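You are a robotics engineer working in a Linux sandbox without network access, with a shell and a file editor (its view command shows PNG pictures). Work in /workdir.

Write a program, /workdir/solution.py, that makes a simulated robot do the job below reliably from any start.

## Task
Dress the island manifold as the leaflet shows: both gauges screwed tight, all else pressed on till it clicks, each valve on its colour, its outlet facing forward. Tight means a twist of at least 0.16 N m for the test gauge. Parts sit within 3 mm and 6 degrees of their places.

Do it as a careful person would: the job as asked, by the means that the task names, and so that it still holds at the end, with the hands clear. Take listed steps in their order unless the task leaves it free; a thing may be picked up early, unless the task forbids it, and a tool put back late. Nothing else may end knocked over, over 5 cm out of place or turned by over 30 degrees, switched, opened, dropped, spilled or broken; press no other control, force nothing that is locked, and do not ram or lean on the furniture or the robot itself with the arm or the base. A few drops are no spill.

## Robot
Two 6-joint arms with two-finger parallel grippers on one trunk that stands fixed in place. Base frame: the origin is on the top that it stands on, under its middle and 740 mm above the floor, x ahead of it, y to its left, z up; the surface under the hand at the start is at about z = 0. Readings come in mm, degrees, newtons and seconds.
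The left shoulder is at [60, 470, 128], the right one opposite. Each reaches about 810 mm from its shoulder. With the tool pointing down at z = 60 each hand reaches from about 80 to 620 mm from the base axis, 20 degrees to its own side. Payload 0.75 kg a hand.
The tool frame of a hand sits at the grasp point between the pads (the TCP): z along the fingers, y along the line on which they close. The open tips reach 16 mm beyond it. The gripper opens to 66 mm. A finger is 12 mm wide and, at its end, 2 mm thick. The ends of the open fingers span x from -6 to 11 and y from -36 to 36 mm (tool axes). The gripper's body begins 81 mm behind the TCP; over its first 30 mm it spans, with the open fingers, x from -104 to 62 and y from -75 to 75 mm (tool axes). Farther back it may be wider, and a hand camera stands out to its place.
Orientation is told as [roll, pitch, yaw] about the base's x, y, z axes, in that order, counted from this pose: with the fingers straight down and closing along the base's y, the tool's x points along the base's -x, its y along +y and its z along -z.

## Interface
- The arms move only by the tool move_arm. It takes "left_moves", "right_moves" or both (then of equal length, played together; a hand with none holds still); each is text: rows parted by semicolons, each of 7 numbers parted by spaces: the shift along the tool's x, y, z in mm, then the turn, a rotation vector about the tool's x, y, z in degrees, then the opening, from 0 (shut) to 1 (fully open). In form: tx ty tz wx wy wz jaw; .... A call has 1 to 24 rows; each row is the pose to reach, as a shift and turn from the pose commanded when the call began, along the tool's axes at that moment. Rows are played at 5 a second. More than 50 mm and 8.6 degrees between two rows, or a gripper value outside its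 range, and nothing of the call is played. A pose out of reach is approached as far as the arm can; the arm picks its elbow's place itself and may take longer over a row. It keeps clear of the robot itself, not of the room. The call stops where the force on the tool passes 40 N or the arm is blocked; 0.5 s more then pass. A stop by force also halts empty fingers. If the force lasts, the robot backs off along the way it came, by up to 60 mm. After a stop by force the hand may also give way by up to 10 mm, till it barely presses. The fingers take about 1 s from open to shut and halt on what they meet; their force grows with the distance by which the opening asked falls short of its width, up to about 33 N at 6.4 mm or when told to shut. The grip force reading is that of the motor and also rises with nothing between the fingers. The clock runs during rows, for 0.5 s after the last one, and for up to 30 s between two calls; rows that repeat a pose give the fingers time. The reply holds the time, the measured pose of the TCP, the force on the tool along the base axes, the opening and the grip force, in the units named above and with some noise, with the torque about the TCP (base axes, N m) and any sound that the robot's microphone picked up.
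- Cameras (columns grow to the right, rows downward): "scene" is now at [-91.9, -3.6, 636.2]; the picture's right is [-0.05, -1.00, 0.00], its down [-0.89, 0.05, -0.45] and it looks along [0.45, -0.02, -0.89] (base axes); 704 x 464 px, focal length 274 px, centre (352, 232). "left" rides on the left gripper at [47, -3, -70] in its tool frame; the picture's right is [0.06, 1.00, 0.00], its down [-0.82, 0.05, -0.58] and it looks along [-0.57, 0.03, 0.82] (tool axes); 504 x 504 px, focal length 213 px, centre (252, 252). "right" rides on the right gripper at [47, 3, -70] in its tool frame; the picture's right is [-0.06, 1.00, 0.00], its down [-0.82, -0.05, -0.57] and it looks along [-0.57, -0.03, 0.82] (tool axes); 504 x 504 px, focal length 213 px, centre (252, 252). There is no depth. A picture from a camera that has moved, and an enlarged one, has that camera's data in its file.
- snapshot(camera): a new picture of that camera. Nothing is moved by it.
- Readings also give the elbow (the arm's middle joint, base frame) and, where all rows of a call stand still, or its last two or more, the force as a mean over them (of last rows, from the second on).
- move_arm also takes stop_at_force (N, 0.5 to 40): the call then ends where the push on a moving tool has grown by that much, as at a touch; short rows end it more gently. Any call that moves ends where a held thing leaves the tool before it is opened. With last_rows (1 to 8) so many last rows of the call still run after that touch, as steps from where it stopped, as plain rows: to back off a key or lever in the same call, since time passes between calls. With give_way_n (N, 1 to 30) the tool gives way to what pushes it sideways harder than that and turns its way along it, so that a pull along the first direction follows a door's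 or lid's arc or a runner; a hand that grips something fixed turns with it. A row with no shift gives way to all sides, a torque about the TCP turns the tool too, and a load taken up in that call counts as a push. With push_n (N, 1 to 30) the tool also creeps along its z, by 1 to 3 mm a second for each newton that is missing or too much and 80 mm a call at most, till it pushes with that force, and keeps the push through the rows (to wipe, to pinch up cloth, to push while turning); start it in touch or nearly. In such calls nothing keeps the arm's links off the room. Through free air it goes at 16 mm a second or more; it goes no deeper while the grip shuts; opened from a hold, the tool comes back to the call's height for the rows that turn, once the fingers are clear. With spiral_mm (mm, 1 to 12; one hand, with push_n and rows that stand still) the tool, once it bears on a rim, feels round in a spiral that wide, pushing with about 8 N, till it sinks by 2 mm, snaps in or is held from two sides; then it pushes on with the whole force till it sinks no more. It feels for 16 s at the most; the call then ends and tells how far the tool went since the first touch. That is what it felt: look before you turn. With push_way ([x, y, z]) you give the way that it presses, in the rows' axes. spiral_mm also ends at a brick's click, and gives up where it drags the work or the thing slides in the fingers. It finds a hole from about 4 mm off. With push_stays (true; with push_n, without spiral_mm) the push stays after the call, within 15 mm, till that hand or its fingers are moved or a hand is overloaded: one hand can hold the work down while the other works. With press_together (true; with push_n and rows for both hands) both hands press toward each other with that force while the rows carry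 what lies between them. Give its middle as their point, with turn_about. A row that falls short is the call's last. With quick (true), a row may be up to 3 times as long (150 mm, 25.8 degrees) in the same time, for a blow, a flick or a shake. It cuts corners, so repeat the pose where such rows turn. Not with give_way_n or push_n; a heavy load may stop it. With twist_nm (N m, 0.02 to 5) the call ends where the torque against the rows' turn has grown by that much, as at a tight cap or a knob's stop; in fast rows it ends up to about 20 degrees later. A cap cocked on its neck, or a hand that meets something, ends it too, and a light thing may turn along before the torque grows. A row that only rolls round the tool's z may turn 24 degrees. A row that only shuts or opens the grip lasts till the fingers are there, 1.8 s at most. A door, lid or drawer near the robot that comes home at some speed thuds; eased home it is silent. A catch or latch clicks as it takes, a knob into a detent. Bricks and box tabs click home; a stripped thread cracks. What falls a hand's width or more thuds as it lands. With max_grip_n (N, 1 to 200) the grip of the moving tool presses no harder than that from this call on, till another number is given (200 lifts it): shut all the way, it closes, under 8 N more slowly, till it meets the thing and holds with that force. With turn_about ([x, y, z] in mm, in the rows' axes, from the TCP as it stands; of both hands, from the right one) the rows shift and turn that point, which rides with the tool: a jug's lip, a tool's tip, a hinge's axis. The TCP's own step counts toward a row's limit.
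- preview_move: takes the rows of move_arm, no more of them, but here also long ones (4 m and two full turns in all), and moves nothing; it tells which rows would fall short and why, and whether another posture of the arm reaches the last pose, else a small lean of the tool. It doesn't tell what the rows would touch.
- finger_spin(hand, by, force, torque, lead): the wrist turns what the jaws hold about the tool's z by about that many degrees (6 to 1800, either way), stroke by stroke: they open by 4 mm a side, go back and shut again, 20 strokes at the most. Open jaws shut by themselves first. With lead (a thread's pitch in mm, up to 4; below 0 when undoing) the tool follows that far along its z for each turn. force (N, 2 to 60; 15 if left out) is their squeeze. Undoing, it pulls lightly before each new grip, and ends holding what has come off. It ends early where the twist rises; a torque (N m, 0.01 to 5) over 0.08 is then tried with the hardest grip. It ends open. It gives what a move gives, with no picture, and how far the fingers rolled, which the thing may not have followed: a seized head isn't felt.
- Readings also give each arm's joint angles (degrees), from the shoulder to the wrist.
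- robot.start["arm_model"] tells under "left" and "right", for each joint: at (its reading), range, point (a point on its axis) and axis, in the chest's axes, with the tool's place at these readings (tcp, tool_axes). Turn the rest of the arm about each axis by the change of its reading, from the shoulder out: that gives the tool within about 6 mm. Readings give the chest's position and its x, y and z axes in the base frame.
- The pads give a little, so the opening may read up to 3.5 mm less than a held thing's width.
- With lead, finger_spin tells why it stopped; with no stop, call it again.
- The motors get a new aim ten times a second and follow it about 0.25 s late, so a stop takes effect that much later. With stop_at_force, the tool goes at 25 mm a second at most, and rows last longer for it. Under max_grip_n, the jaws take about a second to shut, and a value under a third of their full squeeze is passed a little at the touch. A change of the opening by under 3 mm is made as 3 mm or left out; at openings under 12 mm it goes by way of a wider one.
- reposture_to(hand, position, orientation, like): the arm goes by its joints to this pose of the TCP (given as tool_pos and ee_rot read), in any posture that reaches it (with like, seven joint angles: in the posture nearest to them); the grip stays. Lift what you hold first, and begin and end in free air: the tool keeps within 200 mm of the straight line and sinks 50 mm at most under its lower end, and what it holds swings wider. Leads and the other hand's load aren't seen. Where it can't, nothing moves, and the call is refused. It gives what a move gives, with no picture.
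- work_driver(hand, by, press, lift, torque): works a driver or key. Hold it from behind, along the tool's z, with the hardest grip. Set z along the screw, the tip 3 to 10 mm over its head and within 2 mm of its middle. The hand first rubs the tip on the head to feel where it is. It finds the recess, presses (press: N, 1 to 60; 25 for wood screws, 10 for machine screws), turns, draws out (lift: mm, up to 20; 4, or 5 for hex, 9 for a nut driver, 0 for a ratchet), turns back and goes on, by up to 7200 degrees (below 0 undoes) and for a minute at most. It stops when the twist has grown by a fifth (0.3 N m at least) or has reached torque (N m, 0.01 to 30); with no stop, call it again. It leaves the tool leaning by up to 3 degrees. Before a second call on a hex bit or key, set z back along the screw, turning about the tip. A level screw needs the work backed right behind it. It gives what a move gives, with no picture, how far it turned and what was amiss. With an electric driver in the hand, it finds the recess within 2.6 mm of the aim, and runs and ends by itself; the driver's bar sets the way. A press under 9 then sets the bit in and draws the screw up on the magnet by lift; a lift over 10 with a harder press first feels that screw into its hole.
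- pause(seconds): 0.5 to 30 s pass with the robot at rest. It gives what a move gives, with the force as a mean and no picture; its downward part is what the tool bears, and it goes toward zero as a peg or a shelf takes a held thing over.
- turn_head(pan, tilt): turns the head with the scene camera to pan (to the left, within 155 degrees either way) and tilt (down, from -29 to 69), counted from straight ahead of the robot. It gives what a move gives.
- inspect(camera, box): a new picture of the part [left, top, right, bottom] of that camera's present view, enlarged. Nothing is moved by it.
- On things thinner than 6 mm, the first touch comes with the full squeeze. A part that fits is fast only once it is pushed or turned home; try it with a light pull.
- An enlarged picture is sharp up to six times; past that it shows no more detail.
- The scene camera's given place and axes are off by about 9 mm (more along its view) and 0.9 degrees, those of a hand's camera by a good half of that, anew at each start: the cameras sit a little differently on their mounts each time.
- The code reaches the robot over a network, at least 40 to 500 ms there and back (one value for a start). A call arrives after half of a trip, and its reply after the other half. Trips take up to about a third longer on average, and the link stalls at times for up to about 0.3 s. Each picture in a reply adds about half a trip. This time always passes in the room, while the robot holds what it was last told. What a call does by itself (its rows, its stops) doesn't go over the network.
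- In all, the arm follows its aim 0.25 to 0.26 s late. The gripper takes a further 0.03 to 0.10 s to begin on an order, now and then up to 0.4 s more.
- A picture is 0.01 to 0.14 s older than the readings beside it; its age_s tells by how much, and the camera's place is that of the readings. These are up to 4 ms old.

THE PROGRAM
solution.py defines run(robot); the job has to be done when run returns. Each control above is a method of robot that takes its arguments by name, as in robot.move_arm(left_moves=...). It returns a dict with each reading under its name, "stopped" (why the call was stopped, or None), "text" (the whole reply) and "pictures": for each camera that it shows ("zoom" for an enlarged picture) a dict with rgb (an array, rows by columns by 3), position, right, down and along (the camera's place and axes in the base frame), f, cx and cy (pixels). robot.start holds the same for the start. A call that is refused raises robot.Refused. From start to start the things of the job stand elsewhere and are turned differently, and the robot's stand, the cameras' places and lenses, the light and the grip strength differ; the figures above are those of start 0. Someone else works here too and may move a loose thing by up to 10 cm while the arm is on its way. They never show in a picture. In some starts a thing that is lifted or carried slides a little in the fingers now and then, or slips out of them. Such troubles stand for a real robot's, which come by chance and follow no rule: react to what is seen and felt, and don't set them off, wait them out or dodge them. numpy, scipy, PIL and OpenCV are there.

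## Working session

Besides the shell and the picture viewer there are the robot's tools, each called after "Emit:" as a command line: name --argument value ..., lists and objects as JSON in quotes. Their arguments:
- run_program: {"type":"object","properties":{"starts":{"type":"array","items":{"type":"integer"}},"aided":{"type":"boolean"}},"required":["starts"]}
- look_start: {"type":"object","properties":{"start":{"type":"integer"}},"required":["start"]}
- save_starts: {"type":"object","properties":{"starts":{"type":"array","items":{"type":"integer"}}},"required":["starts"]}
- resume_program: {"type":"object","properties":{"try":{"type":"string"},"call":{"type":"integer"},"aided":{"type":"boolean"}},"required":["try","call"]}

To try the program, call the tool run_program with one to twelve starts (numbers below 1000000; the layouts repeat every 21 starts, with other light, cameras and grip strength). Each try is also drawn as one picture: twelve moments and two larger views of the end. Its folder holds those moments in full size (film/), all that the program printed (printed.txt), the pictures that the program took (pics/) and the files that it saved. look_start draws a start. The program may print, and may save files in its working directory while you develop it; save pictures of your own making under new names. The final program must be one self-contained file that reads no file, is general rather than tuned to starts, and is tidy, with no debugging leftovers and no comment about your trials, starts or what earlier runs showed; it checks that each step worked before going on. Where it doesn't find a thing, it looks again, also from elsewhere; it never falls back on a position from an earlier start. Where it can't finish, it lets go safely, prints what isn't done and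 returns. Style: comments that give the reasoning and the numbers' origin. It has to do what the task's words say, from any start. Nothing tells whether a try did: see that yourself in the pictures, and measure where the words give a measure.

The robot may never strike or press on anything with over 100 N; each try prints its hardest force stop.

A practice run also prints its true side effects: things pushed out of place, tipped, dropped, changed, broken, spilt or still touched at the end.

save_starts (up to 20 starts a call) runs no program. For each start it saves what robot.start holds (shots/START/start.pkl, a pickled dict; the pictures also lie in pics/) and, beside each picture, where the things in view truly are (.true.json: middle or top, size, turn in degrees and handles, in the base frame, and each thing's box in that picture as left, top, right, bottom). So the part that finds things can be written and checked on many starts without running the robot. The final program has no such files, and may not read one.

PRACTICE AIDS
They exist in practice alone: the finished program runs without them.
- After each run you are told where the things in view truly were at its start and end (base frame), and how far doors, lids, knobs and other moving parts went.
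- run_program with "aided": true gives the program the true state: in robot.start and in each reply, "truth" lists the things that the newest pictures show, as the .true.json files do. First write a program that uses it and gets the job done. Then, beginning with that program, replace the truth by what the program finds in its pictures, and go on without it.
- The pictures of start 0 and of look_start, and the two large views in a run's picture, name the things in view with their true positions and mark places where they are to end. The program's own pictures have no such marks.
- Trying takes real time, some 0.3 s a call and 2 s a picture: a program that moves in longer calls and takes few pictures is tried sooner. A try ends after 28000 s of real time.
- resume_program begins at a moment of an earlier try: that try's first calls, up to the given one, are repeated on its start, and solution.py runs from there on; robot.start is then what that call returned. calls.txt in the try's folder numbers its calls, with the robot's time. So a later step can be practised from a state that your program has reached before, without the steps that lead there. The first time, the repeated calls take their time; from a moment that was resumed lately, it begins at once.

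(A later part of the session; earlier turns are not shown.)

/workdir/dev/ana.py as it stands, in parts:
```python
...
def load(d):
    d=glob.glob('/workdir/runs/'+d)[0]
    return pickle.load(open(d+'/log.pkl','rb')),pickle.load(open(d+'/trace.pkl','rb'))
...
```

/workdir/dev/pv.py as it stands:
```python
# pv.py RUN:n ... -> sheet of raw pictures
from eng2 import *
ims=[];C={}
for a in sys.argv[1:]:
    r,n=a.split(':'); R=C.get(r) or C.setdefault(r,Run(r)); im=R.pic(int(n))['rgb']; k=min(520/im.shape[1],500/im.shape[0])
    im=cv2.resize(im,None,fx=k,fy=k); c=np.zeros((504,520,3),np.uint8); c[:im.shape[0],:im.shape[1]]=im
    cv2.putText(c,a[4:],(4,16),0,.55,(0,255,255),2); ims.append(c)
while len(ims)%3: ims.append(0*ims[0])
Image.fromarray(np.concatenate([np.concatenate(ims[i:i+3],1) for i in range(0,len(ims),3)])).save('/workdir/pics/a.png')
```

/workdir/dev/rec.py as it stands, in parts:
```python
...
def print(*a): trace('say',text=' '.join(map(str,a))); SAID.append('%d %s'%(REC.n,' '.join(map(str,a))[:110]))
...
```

View /workdir/pics/a.png

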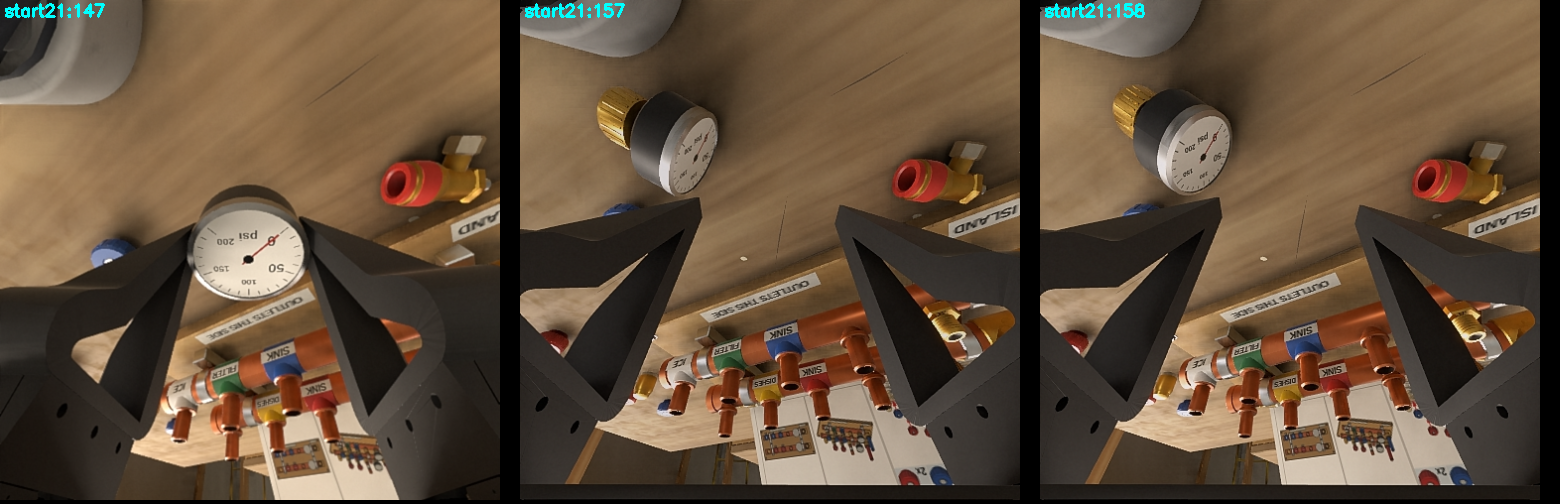

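```bash
cd /workdir/dev; export OMP_NUM_THREADS=1 OPENBLAS_NUM_THREADS=1; python3 ana.py 028_start21 | grep "gauge" | cut -c1-130 | tail -22; echo; python3 ana.py 028_start33 | grep "gauge" | cut -c1-130 | tail -18
```

```text
226  473 take gauge [81, -26, 20] ('left', 60) | calls 51 pics 25 sim 101 cpu 20
277 SAY front gauge: no gauge is in sight | calls 3 pics 2
280  579 take gauge [78, -25, 20] ('left', 59) | calls 10 pics 4 sim 18 cpu 3
290  597 take gauge [81, -26, 20] ('left', 59) | calls 50 pics 25 sim 96 cpu 19
340 SAY front gauge: no gauge is in sight | calls 3 pics 2
343  697 take gauge [78, -26, 20] ('left', 59) | calls 10 pics 4 sim 19 cpu 3
353  717 take gauge [81, -27, 20] ('left', 59) | calls 50 pics 25 sim 93 cpu 16
403 SAY front gauge: no gauge is in sight | calls 3 pics 2
406  814 take gauge [78, -26, 20] ('left', 59) | calls 10 pics 4 sim 19 cpu 1
416  833 take gauge [82, -28, 20] ('right', 82) | calls 10 pics 3 sim 22 cpu 1
426  855 hand_over gauge [83, -25, 20] ('left', 44) | calls 16 pics 4 sim 32 cpu 1
442  887 set_down gauge [83, -25, 20]  | calls 7 pics 1 sim 17 cpu 1
1108 2105 take gauge [140, 24, 25] ('left', 11) | calls 11 pics 4 sim 21 cpu 1
1119 2126 take gauge [141, 25, 25] ('left', 11) | calls 59 pics 25 sim 112 cpu 18
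1178 SAY front gauge: no gauge is in sight | calls 12 pics 8
1190 2252 take gauge [141, 24, 25] ('left', 11) | calls 18 pics 9 sim 27 cpu 3
1208 2279 take gauge [140, 24, 25] ('left', 11) | calls 10 pics 3 sim 21 cpu 1
1218 2301 fit_part gauge [140, 24, 25]  | calls 30 pics 8 sim 51 cpu 7
1248 2352 turn_seated gauge [276, 102, 97]  | calls 21 pics 4 sim 34 cpu 3
1269 2386 turn_seated gauge [276, 102, 96]  | calls 22 pics 4 sim 37 cpu 3
1291 2423 turn_seated gauge [276, 102, 96]  | calls 25 pics 4 sim 46 cpu 4
1316 SAY Not done: front gauge | calls 0 pics 0

1322 SAY front gauge: no gauge is in sight | calls 12 pics 8
1334 2263 take gauge [141, -52, 25] ('left', 12) | calls 18 pics 9 sim 27 cpu 3
1352 2290 take gauge [142, -53, 25] ('left', 12) | calls 13 pics 3 sim 27 cpu 1
1365 2317 fit_part gauge [142, -54, 25]  | calls 5 pics 2 sim 10 cpu 2
1370 SAY front gauge: the gauge has slid in the fingers | calls 2 pics 0
1372 2332 set_down gauge [142, -54, 25]  | calls 11 pics 1 sim 24 cpu 1
1383 2356 take gauge [141, -51, 25] ('left', 12) | calls 54 pics 24 sim 90 cpu 20
1437 SAY front gauge: no gauge is in sight | calls 12 pics 8
1449 2461 take gauge [141, -54, 25] ('left', 12) | calls 17 pics 9 sim 25 cpu 3
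1466 2485 take gauge [142, -55, 25] ('left', 12) | calls 48 pics 23 sim 82 cpu 17
1514 SAY front gauge: no gauge is in sight | calls 12 pics 8
1526 2583 take gauge [141, -54, 25] ('left', 12) | calls 12 pics 8 sim 16 cpu 2
1538 2598 take gauge [142, -55, 25] ('left', 12) | calls 10 pics 3 sim 19 cpu 1
1548 2617 fit_part gauge [142, -56, 25]  | calls 30 pics 8 sim 46 cpu 5
1578 2663 turn_seated gauge [279, 104, 97]  | calls 20 pics 4 sim 28 cpu 3
1598 2690 turn_seated gauge [279, 104, 97]  | calls 20 pics 4 sim 27 cpu 3
1618 2718 turn_seated gauge [279, 104, 96]  | calls 25 pics 4 sim 40 cpu 3
1643 SAY Not done: front gauge | calls 0 pics 0
```

```bash
cd /workdir/dev; export OMP_NUM_THREADS=1 OPENBLAS_NUM_THREADS=1; python3 ana.py 028_start21 1218 1292 | grep -v "settle\|sight" | cut -c1-200; echo; python3 ana.py 028_start33 1548 1600 | grep -v "settle\|sight" | cut -c1-200; python3 pv.py 028_start21:1233 028_start21:1234 028_start21:1248 2>&1 | tail -1
```

```text
1218 held kind=gauge share=0.67 count=106 grip=[1.1, -0.1, 40.2] before=[0.5, -0.1, 42.6] doubt=[0.1, 0.2, 0.4, 0.6, 0.4, 3.9] tool=[138.9, 26.4, 84.3]
1218 do what=fit_part kind=gauge place=[139.9, 24.4, 25.0]
1223 held kind=gauge share=0.58 count=153 grip=[1.2, 0.4, 40.9] before=[1.1, -0.1, 40.2] doubt=[0.1, 0.2, 0.2, 0.3, 0.3, 3.9] tool=[277.5, 102.0, 143.2]
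1223 hover miss=[-0.3, -1.2, 17.6, -0.3, 0.0, -0.2]
1230 held kind=gauge share=0.61 count=138 grip=[1.1, 0.4, 39.5] before=[1.2, 0.4, 40.9] doubt=[0.1, 0.4, 0.2, 0.6, 0.4, 3.7] tool=[276.4, 103.3, 123.8]
1230 hover miss=[-0.5, 0.8, -0.2, 0.6, -0.9, 0.3]
1235 held kind=gauge share=0.59 count=140 grip=[0.9, 0.5, 39.7] before=[1.1, 0.4, 39.5] doubt=[0.1, 0.2, 0.2, 0.5, 0.4, 4.0] tool=[276.6, 103.3, 114.1]
1235 entered miss=[-0.6, 0.0, -5.1, 0.2, -0.2, -0.0] force=[0.9, -2.3, 3.3] push=0
1239 stroke turned=38.78 force=[-2.0, -0.6, -3.9] tool=[273.0, 100.6, 112.9] twisted=True gap=49.2
1244 stroke turned=46.96 force=[-2.0, 1.5, 0.2] tool=[275.5, 102.3, 112.5] twisted=True gap=49.8
1248 seated kind=gauge share=0.66 count=317 miss=[0.5, 0.3, 5.6, 0.2, -0.3, -0.0] doubt=[0.2, 0.2, 0.2, 0.3, 0.3, 6.5] votes=1.83
1248 do what=turn_seated kind=gauge place=[276.1, 102.4, 96.6]
1252 seated kind=gauge share=0.64 count=260 miss=[0.5, 0.2, 5.5, 0.1, -0.3, 0.0] doubt=[0.2, 0.2, 0.2, 0.3, 0.3, 7.3] votes=1.54
1260 stroke turned=38.87 force=[-2.6, -1.3, -4.7] tool=[271.5, 99.3, 115.7] twisted=True gap=48.5
1265 stroke turned=44.7 force=[3.6, -5.0, 1.4] tool=[277.0, 103.6, 115.9] twisted=True gap=49.8
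1269 seated kind=gauge share=0.65 count=314 miss=[0.5, 0.3, 5.4, 0.1, -0.3, -0.0] doubt=[0.2, 0.2, 0.2, 0.3, 0.3, 7.3] votes=1.82
1269 do what=turn_seated kind=gauge place=[276.1, 102.4, 96.4]
1273 seated kind=gauge share=0.64 count=265 miss=[0.4, 0.1, 5.2, -0.0, -0.2, 0.0] doubt=[0.2, 0.2, 0.2, 0.3, 0.3, 3.3] votes=1.55
1282 stroke turned=38.66 force=[-2.9, 0.5, -3.9] tool=[272.3, 100.4, 114.3] twisted=True gap=49.2
1287 stroke turned=45.93 force=[-1.3, 0.8, 0.0] tool=[275.2, 102.1, 114.8] twisted=True gap=49.2
1291 seated kind=gauge share=0.67 count=315 miss=[0.4, 0.3, 4.9, 0.1, -0.3, 0.0] doubt=[0.2, 0.2, 0.2, 0.3, 0.3, 4.8] votes=1.83
1291 do what=turn_seated kind=gauge place=[276.1, 102.4, 95.9]

1548 held kind=gauge share=0.56 count=89 grip=[-0.1, 0.7, 38.3] before=[-0.6, 0.3, 41.2] doubt=[0.1, 0.3, 0.3, 0.5, 0.4, 3.9] tool=[142.3, -54.0, 79.1]
1548 do what=fit_part kind=gauge place=[141.9, -55.6, 25.0]
1554 held kind=gauge share=0.71 count=120 grip=[0.0, 0.9, 39.7] before=[-0.1, 0.7, 38.3] doubt=[0.1, 0.2, 0.2, 0.4, 0.4, 3.9] tool=[279.7, 104.1, 140.6]
1554 hover miss=[-0.5, 0.0, 16.0, 0.4, -0.7, -0.4]
1560 held kind=gauge share=0.71 count=111 grip=[-0.1, 0.5, 39.6] before=[0.0, 0.9, 39.7] doubt=[0.1, 0.2, 0.3, 0.6, 0.4, 3.9] tool=[279.2, 103.3, 123.5]
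1560 hover miss=[-0.4, -0.5, -1.5, 0.4, 0.3, 0.2]
1565 held kind=gauge share=0.67 count=106 grip=[-0.0, 0.4, 39.7] before=[-0.1, 0.5, 39.6] doubt=[0.1, 0.2, 0.3, 0.6, 0.5, 3.9] tool=[280.0, 103.2, 115.3]
1565 entered miss=[0.3, 0.3, -4.2, 0.1, -0.1, -0.1] force=[-0.2, -0.8, 3.5] push=0
1569 stroke turned=53.89 force=[-1.9, -2.5, -3.7] tool=[275.9, 100.8, 112.2] twisted=True gap=49.0
1574 stroke turned=58.89 force=[-1.6, 2.2, 0.3] tool=[281.7, 105.2, 111.8] twisted=True gap=49.0
1578 seated kind=gauge share=0.62 count=298 miss=[0.4, 0.3, 5.6, 0.2, -0.1, -0.0] doubt=[0.3, 0.3, 0.3, 0.3, 0.3, 4.1] votes=1.84
1578 do what=turn_seated kind=gauge place=[279.5, 104.0, 96.6]
1582 seated kind=gauge share=0.61 count=242 miss=[0.5, 0.2, 5.7, -0.1, -0.1, 0.0] doubt=[0.3, 0.3, 0.2, 0.3, 0.3, 4.6] votes=1.62
1589 stroke turned=38.22 force=[-2.1, -1.4, -3.1] tool=[276.1, 100.8, 113.3] twisted=True gap=49.0
1594 stroke turned=43.94 force=[1.0, -2.9, 0.3] tool=[281.6, 104.8, 113.4] twisted=True gap=49.6
1598 seated kind=gauge share=0.62 count=291 miss=[0.5, 0.1, 5.5, -0.1, -0.1, -0.0] doubt=[0.3, 0.3, 0.3, 0.3, 0.3, 2.9] votes=1.88
1598 do what=turn_seated kind=gauge place=[279.5, 104.0, 96.5]
IndexError: list index out of range
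```

```bash
cd /workdir/dev; export OMP_NUM_THREADS=1 OPENBLAS_NUM_THREADS=1; python3 ana.py 028_start32 | grep -v "gauge" | cut -c1-150 | grep -n "green" | head -12; echo; python3 ana.py 028_start36 295 345 | grep -v "settle\|other" | cut -c1-200
```

```text
24:1419 2415 take green valve [424, 423, 12] ('left', 49) | calls 9 pics 3 sim 16 cpu 1
25:1428 2431 hand_over green valve [422, 424, 12] ('right', 44) | calls 5 pics 0 sim 13 cpu 1
26:1433 SAY front green valve: the left arm was stopped: stopped in row 9 (left hand): the held thing left the tool; the commanded pose is now the measur
27:1476 2510 press_on_top green valve [276, -33, 98]  | calls 11 pics 4 sim 18 cpu 4
28:1487 SAY front green valve: the green valve didn't stay on its seat | calls 49 pics 23
29:1536 SAY front green valve: no green valve is in sight | calls 45 pics 22
30:1581 SAY front green valve: no green valve is in sight | calls 46 pics 22
31:1627 SAY front green valve: no green valve is in sight | calls 44 pics 22
32:1671 SAY front green valve: no green valve is in sight | calls 46 pics 22
33:1717 SAY front green valve: no green valve is in sight | calls 1 pics 0
45:3571 6054 press_on_top green valve [276, -33, 98]  | calls 12 pics 4 sim 18 cpu 3
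46:3583 SAY front green valve: the green valve didn't stay on its seat | calls 49 pics 23

296 locate kind=cap ev=-1.0 shows=554.63 share=0.0 count=0 pose=[155.6, -147.1, 0.0] before=[161.6, -153.1, 0.0]
298 do what=take kind=cap place=[152.2, -76.7, 13.5]
302 locate kind=cap ev=0.86 shows=739.5 share=0.56 count=35 pose=[145.3, -95.0, 13.5] before=[146.2, -90.4, 13.5]
305 reached miss=[0.0, 1.1, -1.9, -0.1, 0.2, -0.0] force=[-1.8, 10.3, 6.1]
306 locate kind=cap ev=0.95 shows=626.97 share=0.36 count=27 pose=[144.7, -92.9, 13.5] before=[145.3, -95.0, 13.5]
309 held kind=cap share=0.31 count=16 grip=[-3.8, -1.2, 12.9] before=[-5.2, -1.2, 17.1] doubt=[0.9, 0.5, 0.9, 2.7, 4.7, 3.4] tool=[151.2, -77.8, 61.1]
309 do what=fit_part kind=cap place=[153.1, -80.5, 13.5]
316 sight near=[0.69, 170.0] far=[0.87, 122.0] pose=[317.5, 10.3, 1.4] far_pose=[316.5, 10.7, -0.8] doubt=[0.5, 0.2, 0.9, 0.3, 0.2, 0.2]
316 held kind=cap share=0.31 count=16 grip=[-3.7, -0.7, 17.3] before=[-3.8, -1.2, 12.9] doubt=[0.9, 0.6, 1.3, 2.6, 3.5, 3.4] tool=[354.3, -140.7, 130.3]
316 hover miss=[1.3, 0.3, 22.0, 0.4, -2.2, 0.3]
321 sight near=[0.69, 181.0] far=[0.86, 107.0] pose=[317.6, 10.2, 1.8] far_pose=[316.4, 10.8, -0.7] doubt=[0.4, 0.2, 0.5, 0.3, 0.1, 0.2]
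321 held kind=cap share=0.47 count=28 grip=[-3.4, -0.9, 18.9] before=[-3.7, -0.7, 17.3] doubt=[0.6, 0.4, 1.1, 2.6, 4.0, 3.1] tool=[352.8, -140.3, 107.7]
321 hover miss=[0.4, 0.2, -2.4, 0.4, 2.8, -0.2]
329 sight near=[0.68, 172.0] far=[0.82, 70.0] pose=[317.6, 10.0, 1.4] far_pose=[316.3, 10.8, -0.8] doubt=[0.4, 0.2, 0.5, 0.2, 0.1, 0.2]
329 held kind=cap share=0.47 count=28 grip=[-5.4, -1.5, 17.9] before=[-3.4, -0.9, 18.9] doubt=[0.3, 0.2, 0.8, 2.6, 5.5, 2.7] tool=[350.9, -139.8, 99.6]
329 entered miss=[-3.2, 0.9, -5.4, 2.1, 6.1, -1.1] force=[-0.5, 3.4, 4.2] push=4
330 press push=6 miss=[-0.6, -1.3, 15.8] force=[2.9, -12.7, 8.4] clicks=0 stopped=None
331 press push=10 miss=[-0.4, -1.5, 15.7] force=[-3.0, 9.1, 8.8] clicks=0 stopped=None
332 press push=14 miss=[-0.5, -1.6, 15.6] force=[3.3, -10.9, 14.7] clicks=0 stopped=None
333 press push=18 miss=[-1.1, -1.2, 14.7] force=[3.4, -11.9, 17.1] clicks=0 stopped=None
334 press push=22 miss=[-1.7, -1.2, 13.9] force=[0.6, 2.4, 16.2] clicks=0 stopped=None
335 press push=26 miss=[-5.0, 1.9, -1.5] force=[1.1, -10.7, 14.6] clicks=0 stopped=None
336 press push=30 miss=[-5.2, 1.8, -1.7] force=[-5.9, 8.2, 25.4] clicks=0 stopped=None
337 press push=34 miss=[-5.2, 1.8, -1.7] force=[-8.8, 13.9, 30.7] clicks=0 stopped=None
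338 press push=38 miss=[-4.7, 1.9, -1.3] force=[0.9, -3.1, 0.1] clicks=0 stopped=stopped in row 3 (left hand): the force on the tool passed its limit at 40 N (the readings are from after the stop); th
343 sight near=[0.76, 369.0] far=[0.78, 7.0] pose=[317.0, 10.1, 1.3] far_pose=[315.7, 10.8, 0.0] doubt=[0.1, 0.1, 0.3, 0.1, 0.1, 0.1]
343 seated kind=cap share=0.04 count=4 miss=[0.5, 1.2, 0.2, -0.2, 0.1, -0.0] doubt=[0.9, 0.5, 3.9, 2.0, 2.0, 8.0] votes=-0.82
343 say text=back cap: the cap didn't stay on its seat
343 trouble where=Traceback (most recent call last):
  File "solution.py", line 2292, in attempt
    step(world, *arguments)
    ~~~~^^^^^^^^^^^^^^^^^^^
  File "solution.py", line 2384, in next_move
    def next_move(world,seat): trace('move',seat=seat.name,state=state(world)); _next(world,seat)
                                                                                ~~~~~^^^^^^^^^^^^
  File "solution.py", line 2258, in next_move
    bring_on(world, held, seat)
    ~~~~~~~~^^^^^^^^^^^^^^^^^^^
  File "solution.py", line 2212, in bring_on
    fit_part(world, part, seat, spin)
    ~~~~~~~~^^^^^^^^^^^^^^^^^^^^^^^^^
  File "solution.py", line 2388, in g
    trace('do',what=name,kind=part.kind.name,place=part.place,args=[dict(x._asdict(),arm=x.arm.name) if isinstance(x,Pick) else getattr(x,'name',x) for x in a]); return f(world,part,*a)
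                                                                                                                                                                         ~^^^^^^^^^^^^^^^
  File "solution.py", line 2126, in fit_part
    check_seated(world, part, arm, manifold)
    ~~~~~~~~~~~~^^^^^^^^^^^^^^^^^^^^^^^^^^^^
  File "solution.py", line 2104, in check_seated
    raise Trouble(f"the {part.kind.name} didn't stay on its seat")
<run_path>.Trouble: the cap didn't stay on its seat
```

```bash
cd /workdir/dev; export OMP_NUM_THREADS=1 OPENBLAS_NUM_THREADS=1; python3 pv.py 028_start36:296 028_start36:309 028_start36:320 028_start36:328 028_start36:329 028_start36:342; python3 - <<'E'
import ana
L,T=ana.load('028_start36')
for e in L[284:298]+L[333:343]: print(e['n'],e['name'],e['stack'][-4:],e.get('right_tool_pos'),e.get('left_tool_pos'),e.get('left_ee_rot'),e.get('left_finger_gap'),[l for l in e['text'].split('\n') if 'heard' in l])
E
```

```text
285 move_arm ['fit_part', 'press', 'advance', 'send'] [267.5, -501.9, 279.4] [275.3, 147.2, 149.4] [3.8, 0.4, -105.3] 20.5 []
286 move_arm ['fit_part', 'press', 'advance', 'send'] [267.5, -501.9, 279.4] [275.3, 147.1, 149.4] [3.8, 0.3, -105.3] 20.5 []
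287 move_arm ['fit_part', 'press', 'advance', 'send'] [267.5, -501.9, 279.4] [275.3, 146.9, 149.4] [3.9, 0.3, -105.3] 20.5 []
288 move_arm ['fit_part', 'press', 'advance', 'send'] [267.5, -501.9, 279.4] [275.3, 147.0, 149.3] [3.9, 0.2, -105.3] 20.5 []
289 move_arm ['fit_part', 'press', 'advance', 'send'] [267.5, -501.9, 279.4] [275.0, 146.7, 148.1] [4.0, 0.2, -105.5] 20.5 ['heard: snap']
290 move_arm ['press', 'ease_off', 'follow', 'send'] [267.5, -501.9, 279.4] [275.2, 146.8, 148.4] [4.0, 0.3, -105.5] 20.5 []
291 move_arm ['fit_part', 'let_go', 'set_jaw', 'send'] [267.5, -501.9, 279.4] [274.9, 146.7, 148.4] [4.0, 0.2, -105.2] 31.3 []
292 move_arm ['withdraw', 'slide', 'follow', 'send'] [267.5, -501.9, 279.4] [275.4, 146.8, 208.3] [3.6, 0.6, -104.6] 31.3 []
293 snapshot ['fit_part', 'check_seated', 'sight_seat', 'look'] None None None None []
294 inspect ['fit_part', 'check_seated', 'sight_seat', 'look_scene'] None None None None []
295 move_arm ['reach_for', 'travel', 'follow', 'send'] [162.4, -149.6, 63.9] [275.2, 146.3, 210.7] [3.8, 0.3, -104.6] 31.3 []
296 snapshot ['g', 'take', 'reach_for', 'look'] None None None None []
297 snapshot ['next_move', 'next_move', 'look_again', 'look'] None None None None []
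298 snapshot ['next_move', 'next_move', 'look_again', 'look'] None None None None []
334 move_arm ['fit_part', 'press', 'advance', 'send'] [271.9, -499.8, 284.2] [335.7, -157.5, 103.6] [14.6, 51.0, 165.6] 23.8 []
335 move_arm ['fit_part', 'press', 'advance', 'send'] [271.9, -499.8, 284.3] [332.6, -154.5, 88.0] [12.7, 49.7, 164.6] 19.4 []
336 move_arm ['fit_part', 'press', 'advance', 'send'] [271.8, -499.8, 284.3] [332.4, -154.6, 87.8] [12.8, 49.8, 164.8] 19.4 []
337 move_arm ['fit_part', 'press', 'advance', 'send'] [271.8, -499.8, 284.3] [332.4, -154.6, 87.7] [12.5, 49.9, 164.4] 19.4 []
338 move_arm ['fit_part', 'press', 'advance', 'send'] [271.8, -499.9, 284.4] [332.9, -154.5, 88.2] [12.2, 50.0, 164.2] 19.4 []
339 move_arm ['press', 'ease_off', 'follow', 'send'] [271.8, -499.8, 284.4] [333.6, -155.2, 88.4] [14.3, 50.1, 166.0] 19.4 []
340 move_arm ['fit_part', 'let_go', 'set_jaw', 'send'] [271.8, -499.9, 284.4] [335.1, -155.9, 89.0] [15.2, 50.1, 166.7] 36.4 []
341 move_arm ['withdraw', 'slide', 'follow', 'send'] [271.8, -499.9, 284.4] [305.1, -139.5, 109.6] [14.2, 49.6, 165.8] 36.4 []
342 snapshot ['fit_part', 'check_seated', 'sight_seat', 'look'] None None None None []
343 inspect ['fit_part', 'check_seated', 'sight_seat', 'look_scene'] None None None None []
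```

View /workdir/pics/a.png

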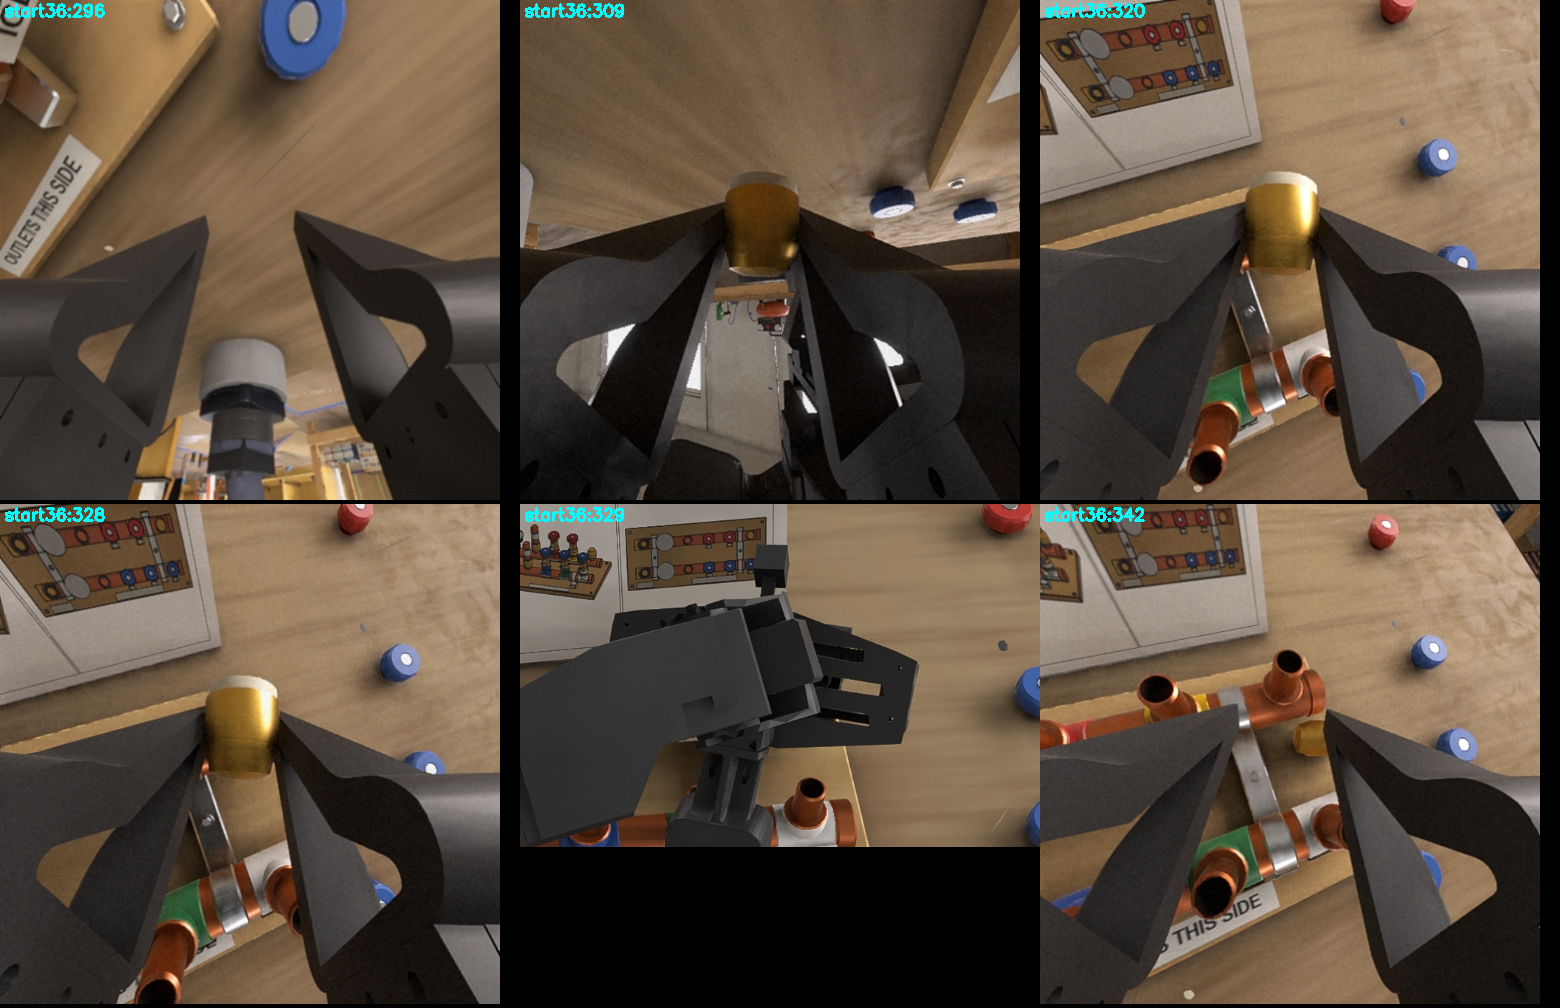

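```bash
cd /workdir/dev; export OMP_NUM_THREADS=1 OPENBLAS_NUM_THREADS=1; cat > drops.py <<'E'
import ana,numpy as np,glob,os,sys
for d in sorted(sum((glob.glob('/workdir/runs/%s_*'%a) for a in sys.argv[1:]),[])):
    r=os.path.basename(d); L,T=ana.load(r)
    for e in L:
        if 'left the tool' in (e.get('stopped') or ''):
            h='left' if 'left_moves' in e['args'] else 'right'
            do=[t for t in T if t['tag']=='do' and t['n']<e['n']]; nx=[t for t in T if t['tag']=='do' and t['n']>=e['n'] and t['kind']==do[-1]['kind']]
            print(r,e['n'],do[-1]['what'],do[-1]['kind'],'from',np.round(do[-1]['place']),'at',np.round(e[h+'_tool_pos']),e['stack'][-4:-1],'found',np.round(nx[0]['place']) if nx else None)
E
python3 drops.py 021 026 028; python3 ana.py 028_start32 1428 1490 | grep -v "settle\|other\|^  \|^Trace" | cut -c1-200; python3 - <<'E'
import ana
L,T=ana.load('028_start32')
print([(e['n'],list(e['pics'])[0]) for e in L[1433:1476] if e['pics']])
E
```

```text
021_start0 231 fit_part gauge from [140.  25.  25.] at [291.  62. 115.] ['fit_part', 'screw', 'roll'] found [276. 102.  91.]
021_start0 265 finish gauge from [276. 102.  91.] at [295. 125. 110.] ['finish', 'screw', 'roll'] found [276. 102.  91.]
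021_start0 848 take arrester from [271. 423.  12.] at [295. 437.  63.] ['take', 'slide', 'follow'] found [287. 402.  12.]
021_start3 127 set_down gauge from [ 361. -211.   25.] at [ 367. -203.  126.] ['set_down', 'travel', 'follow'] found [696. 185.  20.]
021_start5 564 hand_over arrester from [521. 350.  12.] at [522. 388. 127.] ['hand_over', 'travel', 'follow'] found [575. 402.  12.]
026_start16 340 hand_over arrester from [218. 294.  12.] at [240. 197. 141.] ['hand_over', 'travel', 'follow'] found [ 471. -383.   12.]
026_start16 624 take blue valve from [289. 187.  12.] at [276. 198.  68.] ['take', 'slide', 'follow'] found [251. 194.  12.]
026_start3 787 take white valve from [503. 497.  12.] at [516. 492.  70.] ['take', 'slide', 'follow'] found [544. 500.  12.]
026_start5 461 take arrester from [  91. -336.   12.] at [  50. -311.   69.] ['take', 'slide', 'follow'] found [  52. -336.   12.]
028_start21 597 take arrester from [ 451. -199.   12.] at [ 452. -195.   61.] ['take', 'slide', 'follow'] found [ 461. -200.   12.]
028_start21 699 take yellow valve from [200. 316.  12.] at [181. 301.  67.] ['take', 'slide', 'follow'] found [185. 309.  12.]
028_start32 1433 hand_over green valve from [422. 424.  12.] at [394. 306. 166.] ['hand_over', 'travel', 'follow'] found [276. -33.  98.]
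028_start35 730 take arrester from [212. 528.  12.] at [248. 534.  67.] ['take', 'slide', 'follow'] found [213. 519.  12.]
028_start35 878 take yellow valve from [456. 504.  12.] at [460. 519.  67.] ['take', 'slide', 'follow'] found [454. 514.  12.]
1428 held kind=green valve share=0.8 count=140 grip=[15.5, 0.6, 6.5] before=[15.5, 0.0, 3.7] doubt=[0.2, 0.1, 0.3, 1.8, 0.3, 0.5] tool=[406.6, 419.4, 67.0]
1428 do what=hand_over kind=green valve place=[421.7, 424.2, 12.5]
1433 say text=front green valve: the left arm was stopped: stopped in row 9 (left hand): the held thing left the tool; the commanded pose is now the measured one
1433 trouble where=Traceback (most recent call last):
<run_path>.Trouble: the left arm was stopped: stopped in row 9 (left hand): the held thing left the tool; the commanded pose is now the measured one

1476 sight near=[0.78, 539.0] far=[0.87, 640.0] pose=[318.7, 62.4, -0.7] far_pose=[317.4, 62.6, 1.0] doubt=[0.1, 0.1, 0.2, 0.1, 0.1, 0.0]
1476 seated kind=green valve share=0.37 count=52 miss=[1.1, 0.0, -2.3, -0.7, 0.5, -14.9] doubt=[0.4, 0.5, 0.6, 0.9, 0.7, 1.0] votes=-0.25
1476 do what=press_on_top kind=green valve place=[276.4, -32.7, 97.8]
1479 sight near=[0.78, 565.0] far=[0.83, 837.0] pose=[317.8, 62.9, -0.5] far_pose=[317.6, 62.6, 0.7] doubt=[0.1, 0.1, 0.3, 0.1, 0.1, 0.0]
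1479 seated kind=green valve share=0.11 count=32 miss=[0.0, -0.2, -3.9, -0.2, 0.1, -13.3] doubt=[0.5, 0.6, 0.6, 1.4, 0.7, 1.6] votes=-1.05
1483 press push=6 miss=[-1.0, 0.1, -6.5] force=[-1.6, -3.6, 1.5] clicks=0 stopped=None
1487 sight near=[0.75, 551.0] far=[0.83, 778.0] pose=[317.8, 62.6, -0.2] far_pose=[317.5, 62.5, 0.8] doubt=[0.1, 0.1, 0.3, 0.1, 0.1, 0.1]
1487 seated kind=green valve share=0.15 count=38 miss=[0.6, -0.2, -3.0, -0.8, 0.1, -14.1] doubt=[0.5, 0.4, 0.6, 0.7, 0.6, 1.0] votes=-0.93
1487 say text=front green valve: the green valve didn't stay on its seat
1487 trouble where=Traceback (most recent call last):
<run_path>.Trouble: the green valve didn't stay on its seat

[(1435, 'left'), (1438, 'zoom'), (1439, 'zoom'), (1440, 'zoom'), (1441, 'zoom'), (1442, 'zoom'), (1443, 'zoom'), (1445, 'left'), (1447, 'left'), (1450, 'right'), (1452, 'left'), (1454, 'right'), (1457, 'left'), (1461, 'right'), (1463, 'left'), (1465, 'right'), (1467, 'left'), (1469, 'right'), (1471, 'left'), (1473, 'right'), (1475, 'right'), (1476, 'zoom')]
```

```bash
cd /workdir; ls; wc -l src/*.py
```

```text
dev
pics
runs
shots
solution.py
src
src_v1
start0
    92 src/a_geom.py
   136 src/b_shape.py
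    42 src/b_solid.py
    29 src/c_colours.py
   152 src/c_things.py
   228 src/d_see.py
   125 src/e_body.py
   179 src/f_arm.py
   183 src/g_world.py
   132 src/h_measure.py
   200 src/i_find.py
   256 src/j_plan.py
   164 src/k_handle.py
   236 src/l_fit.py
   159 src/m_job.py
  2313 total
```

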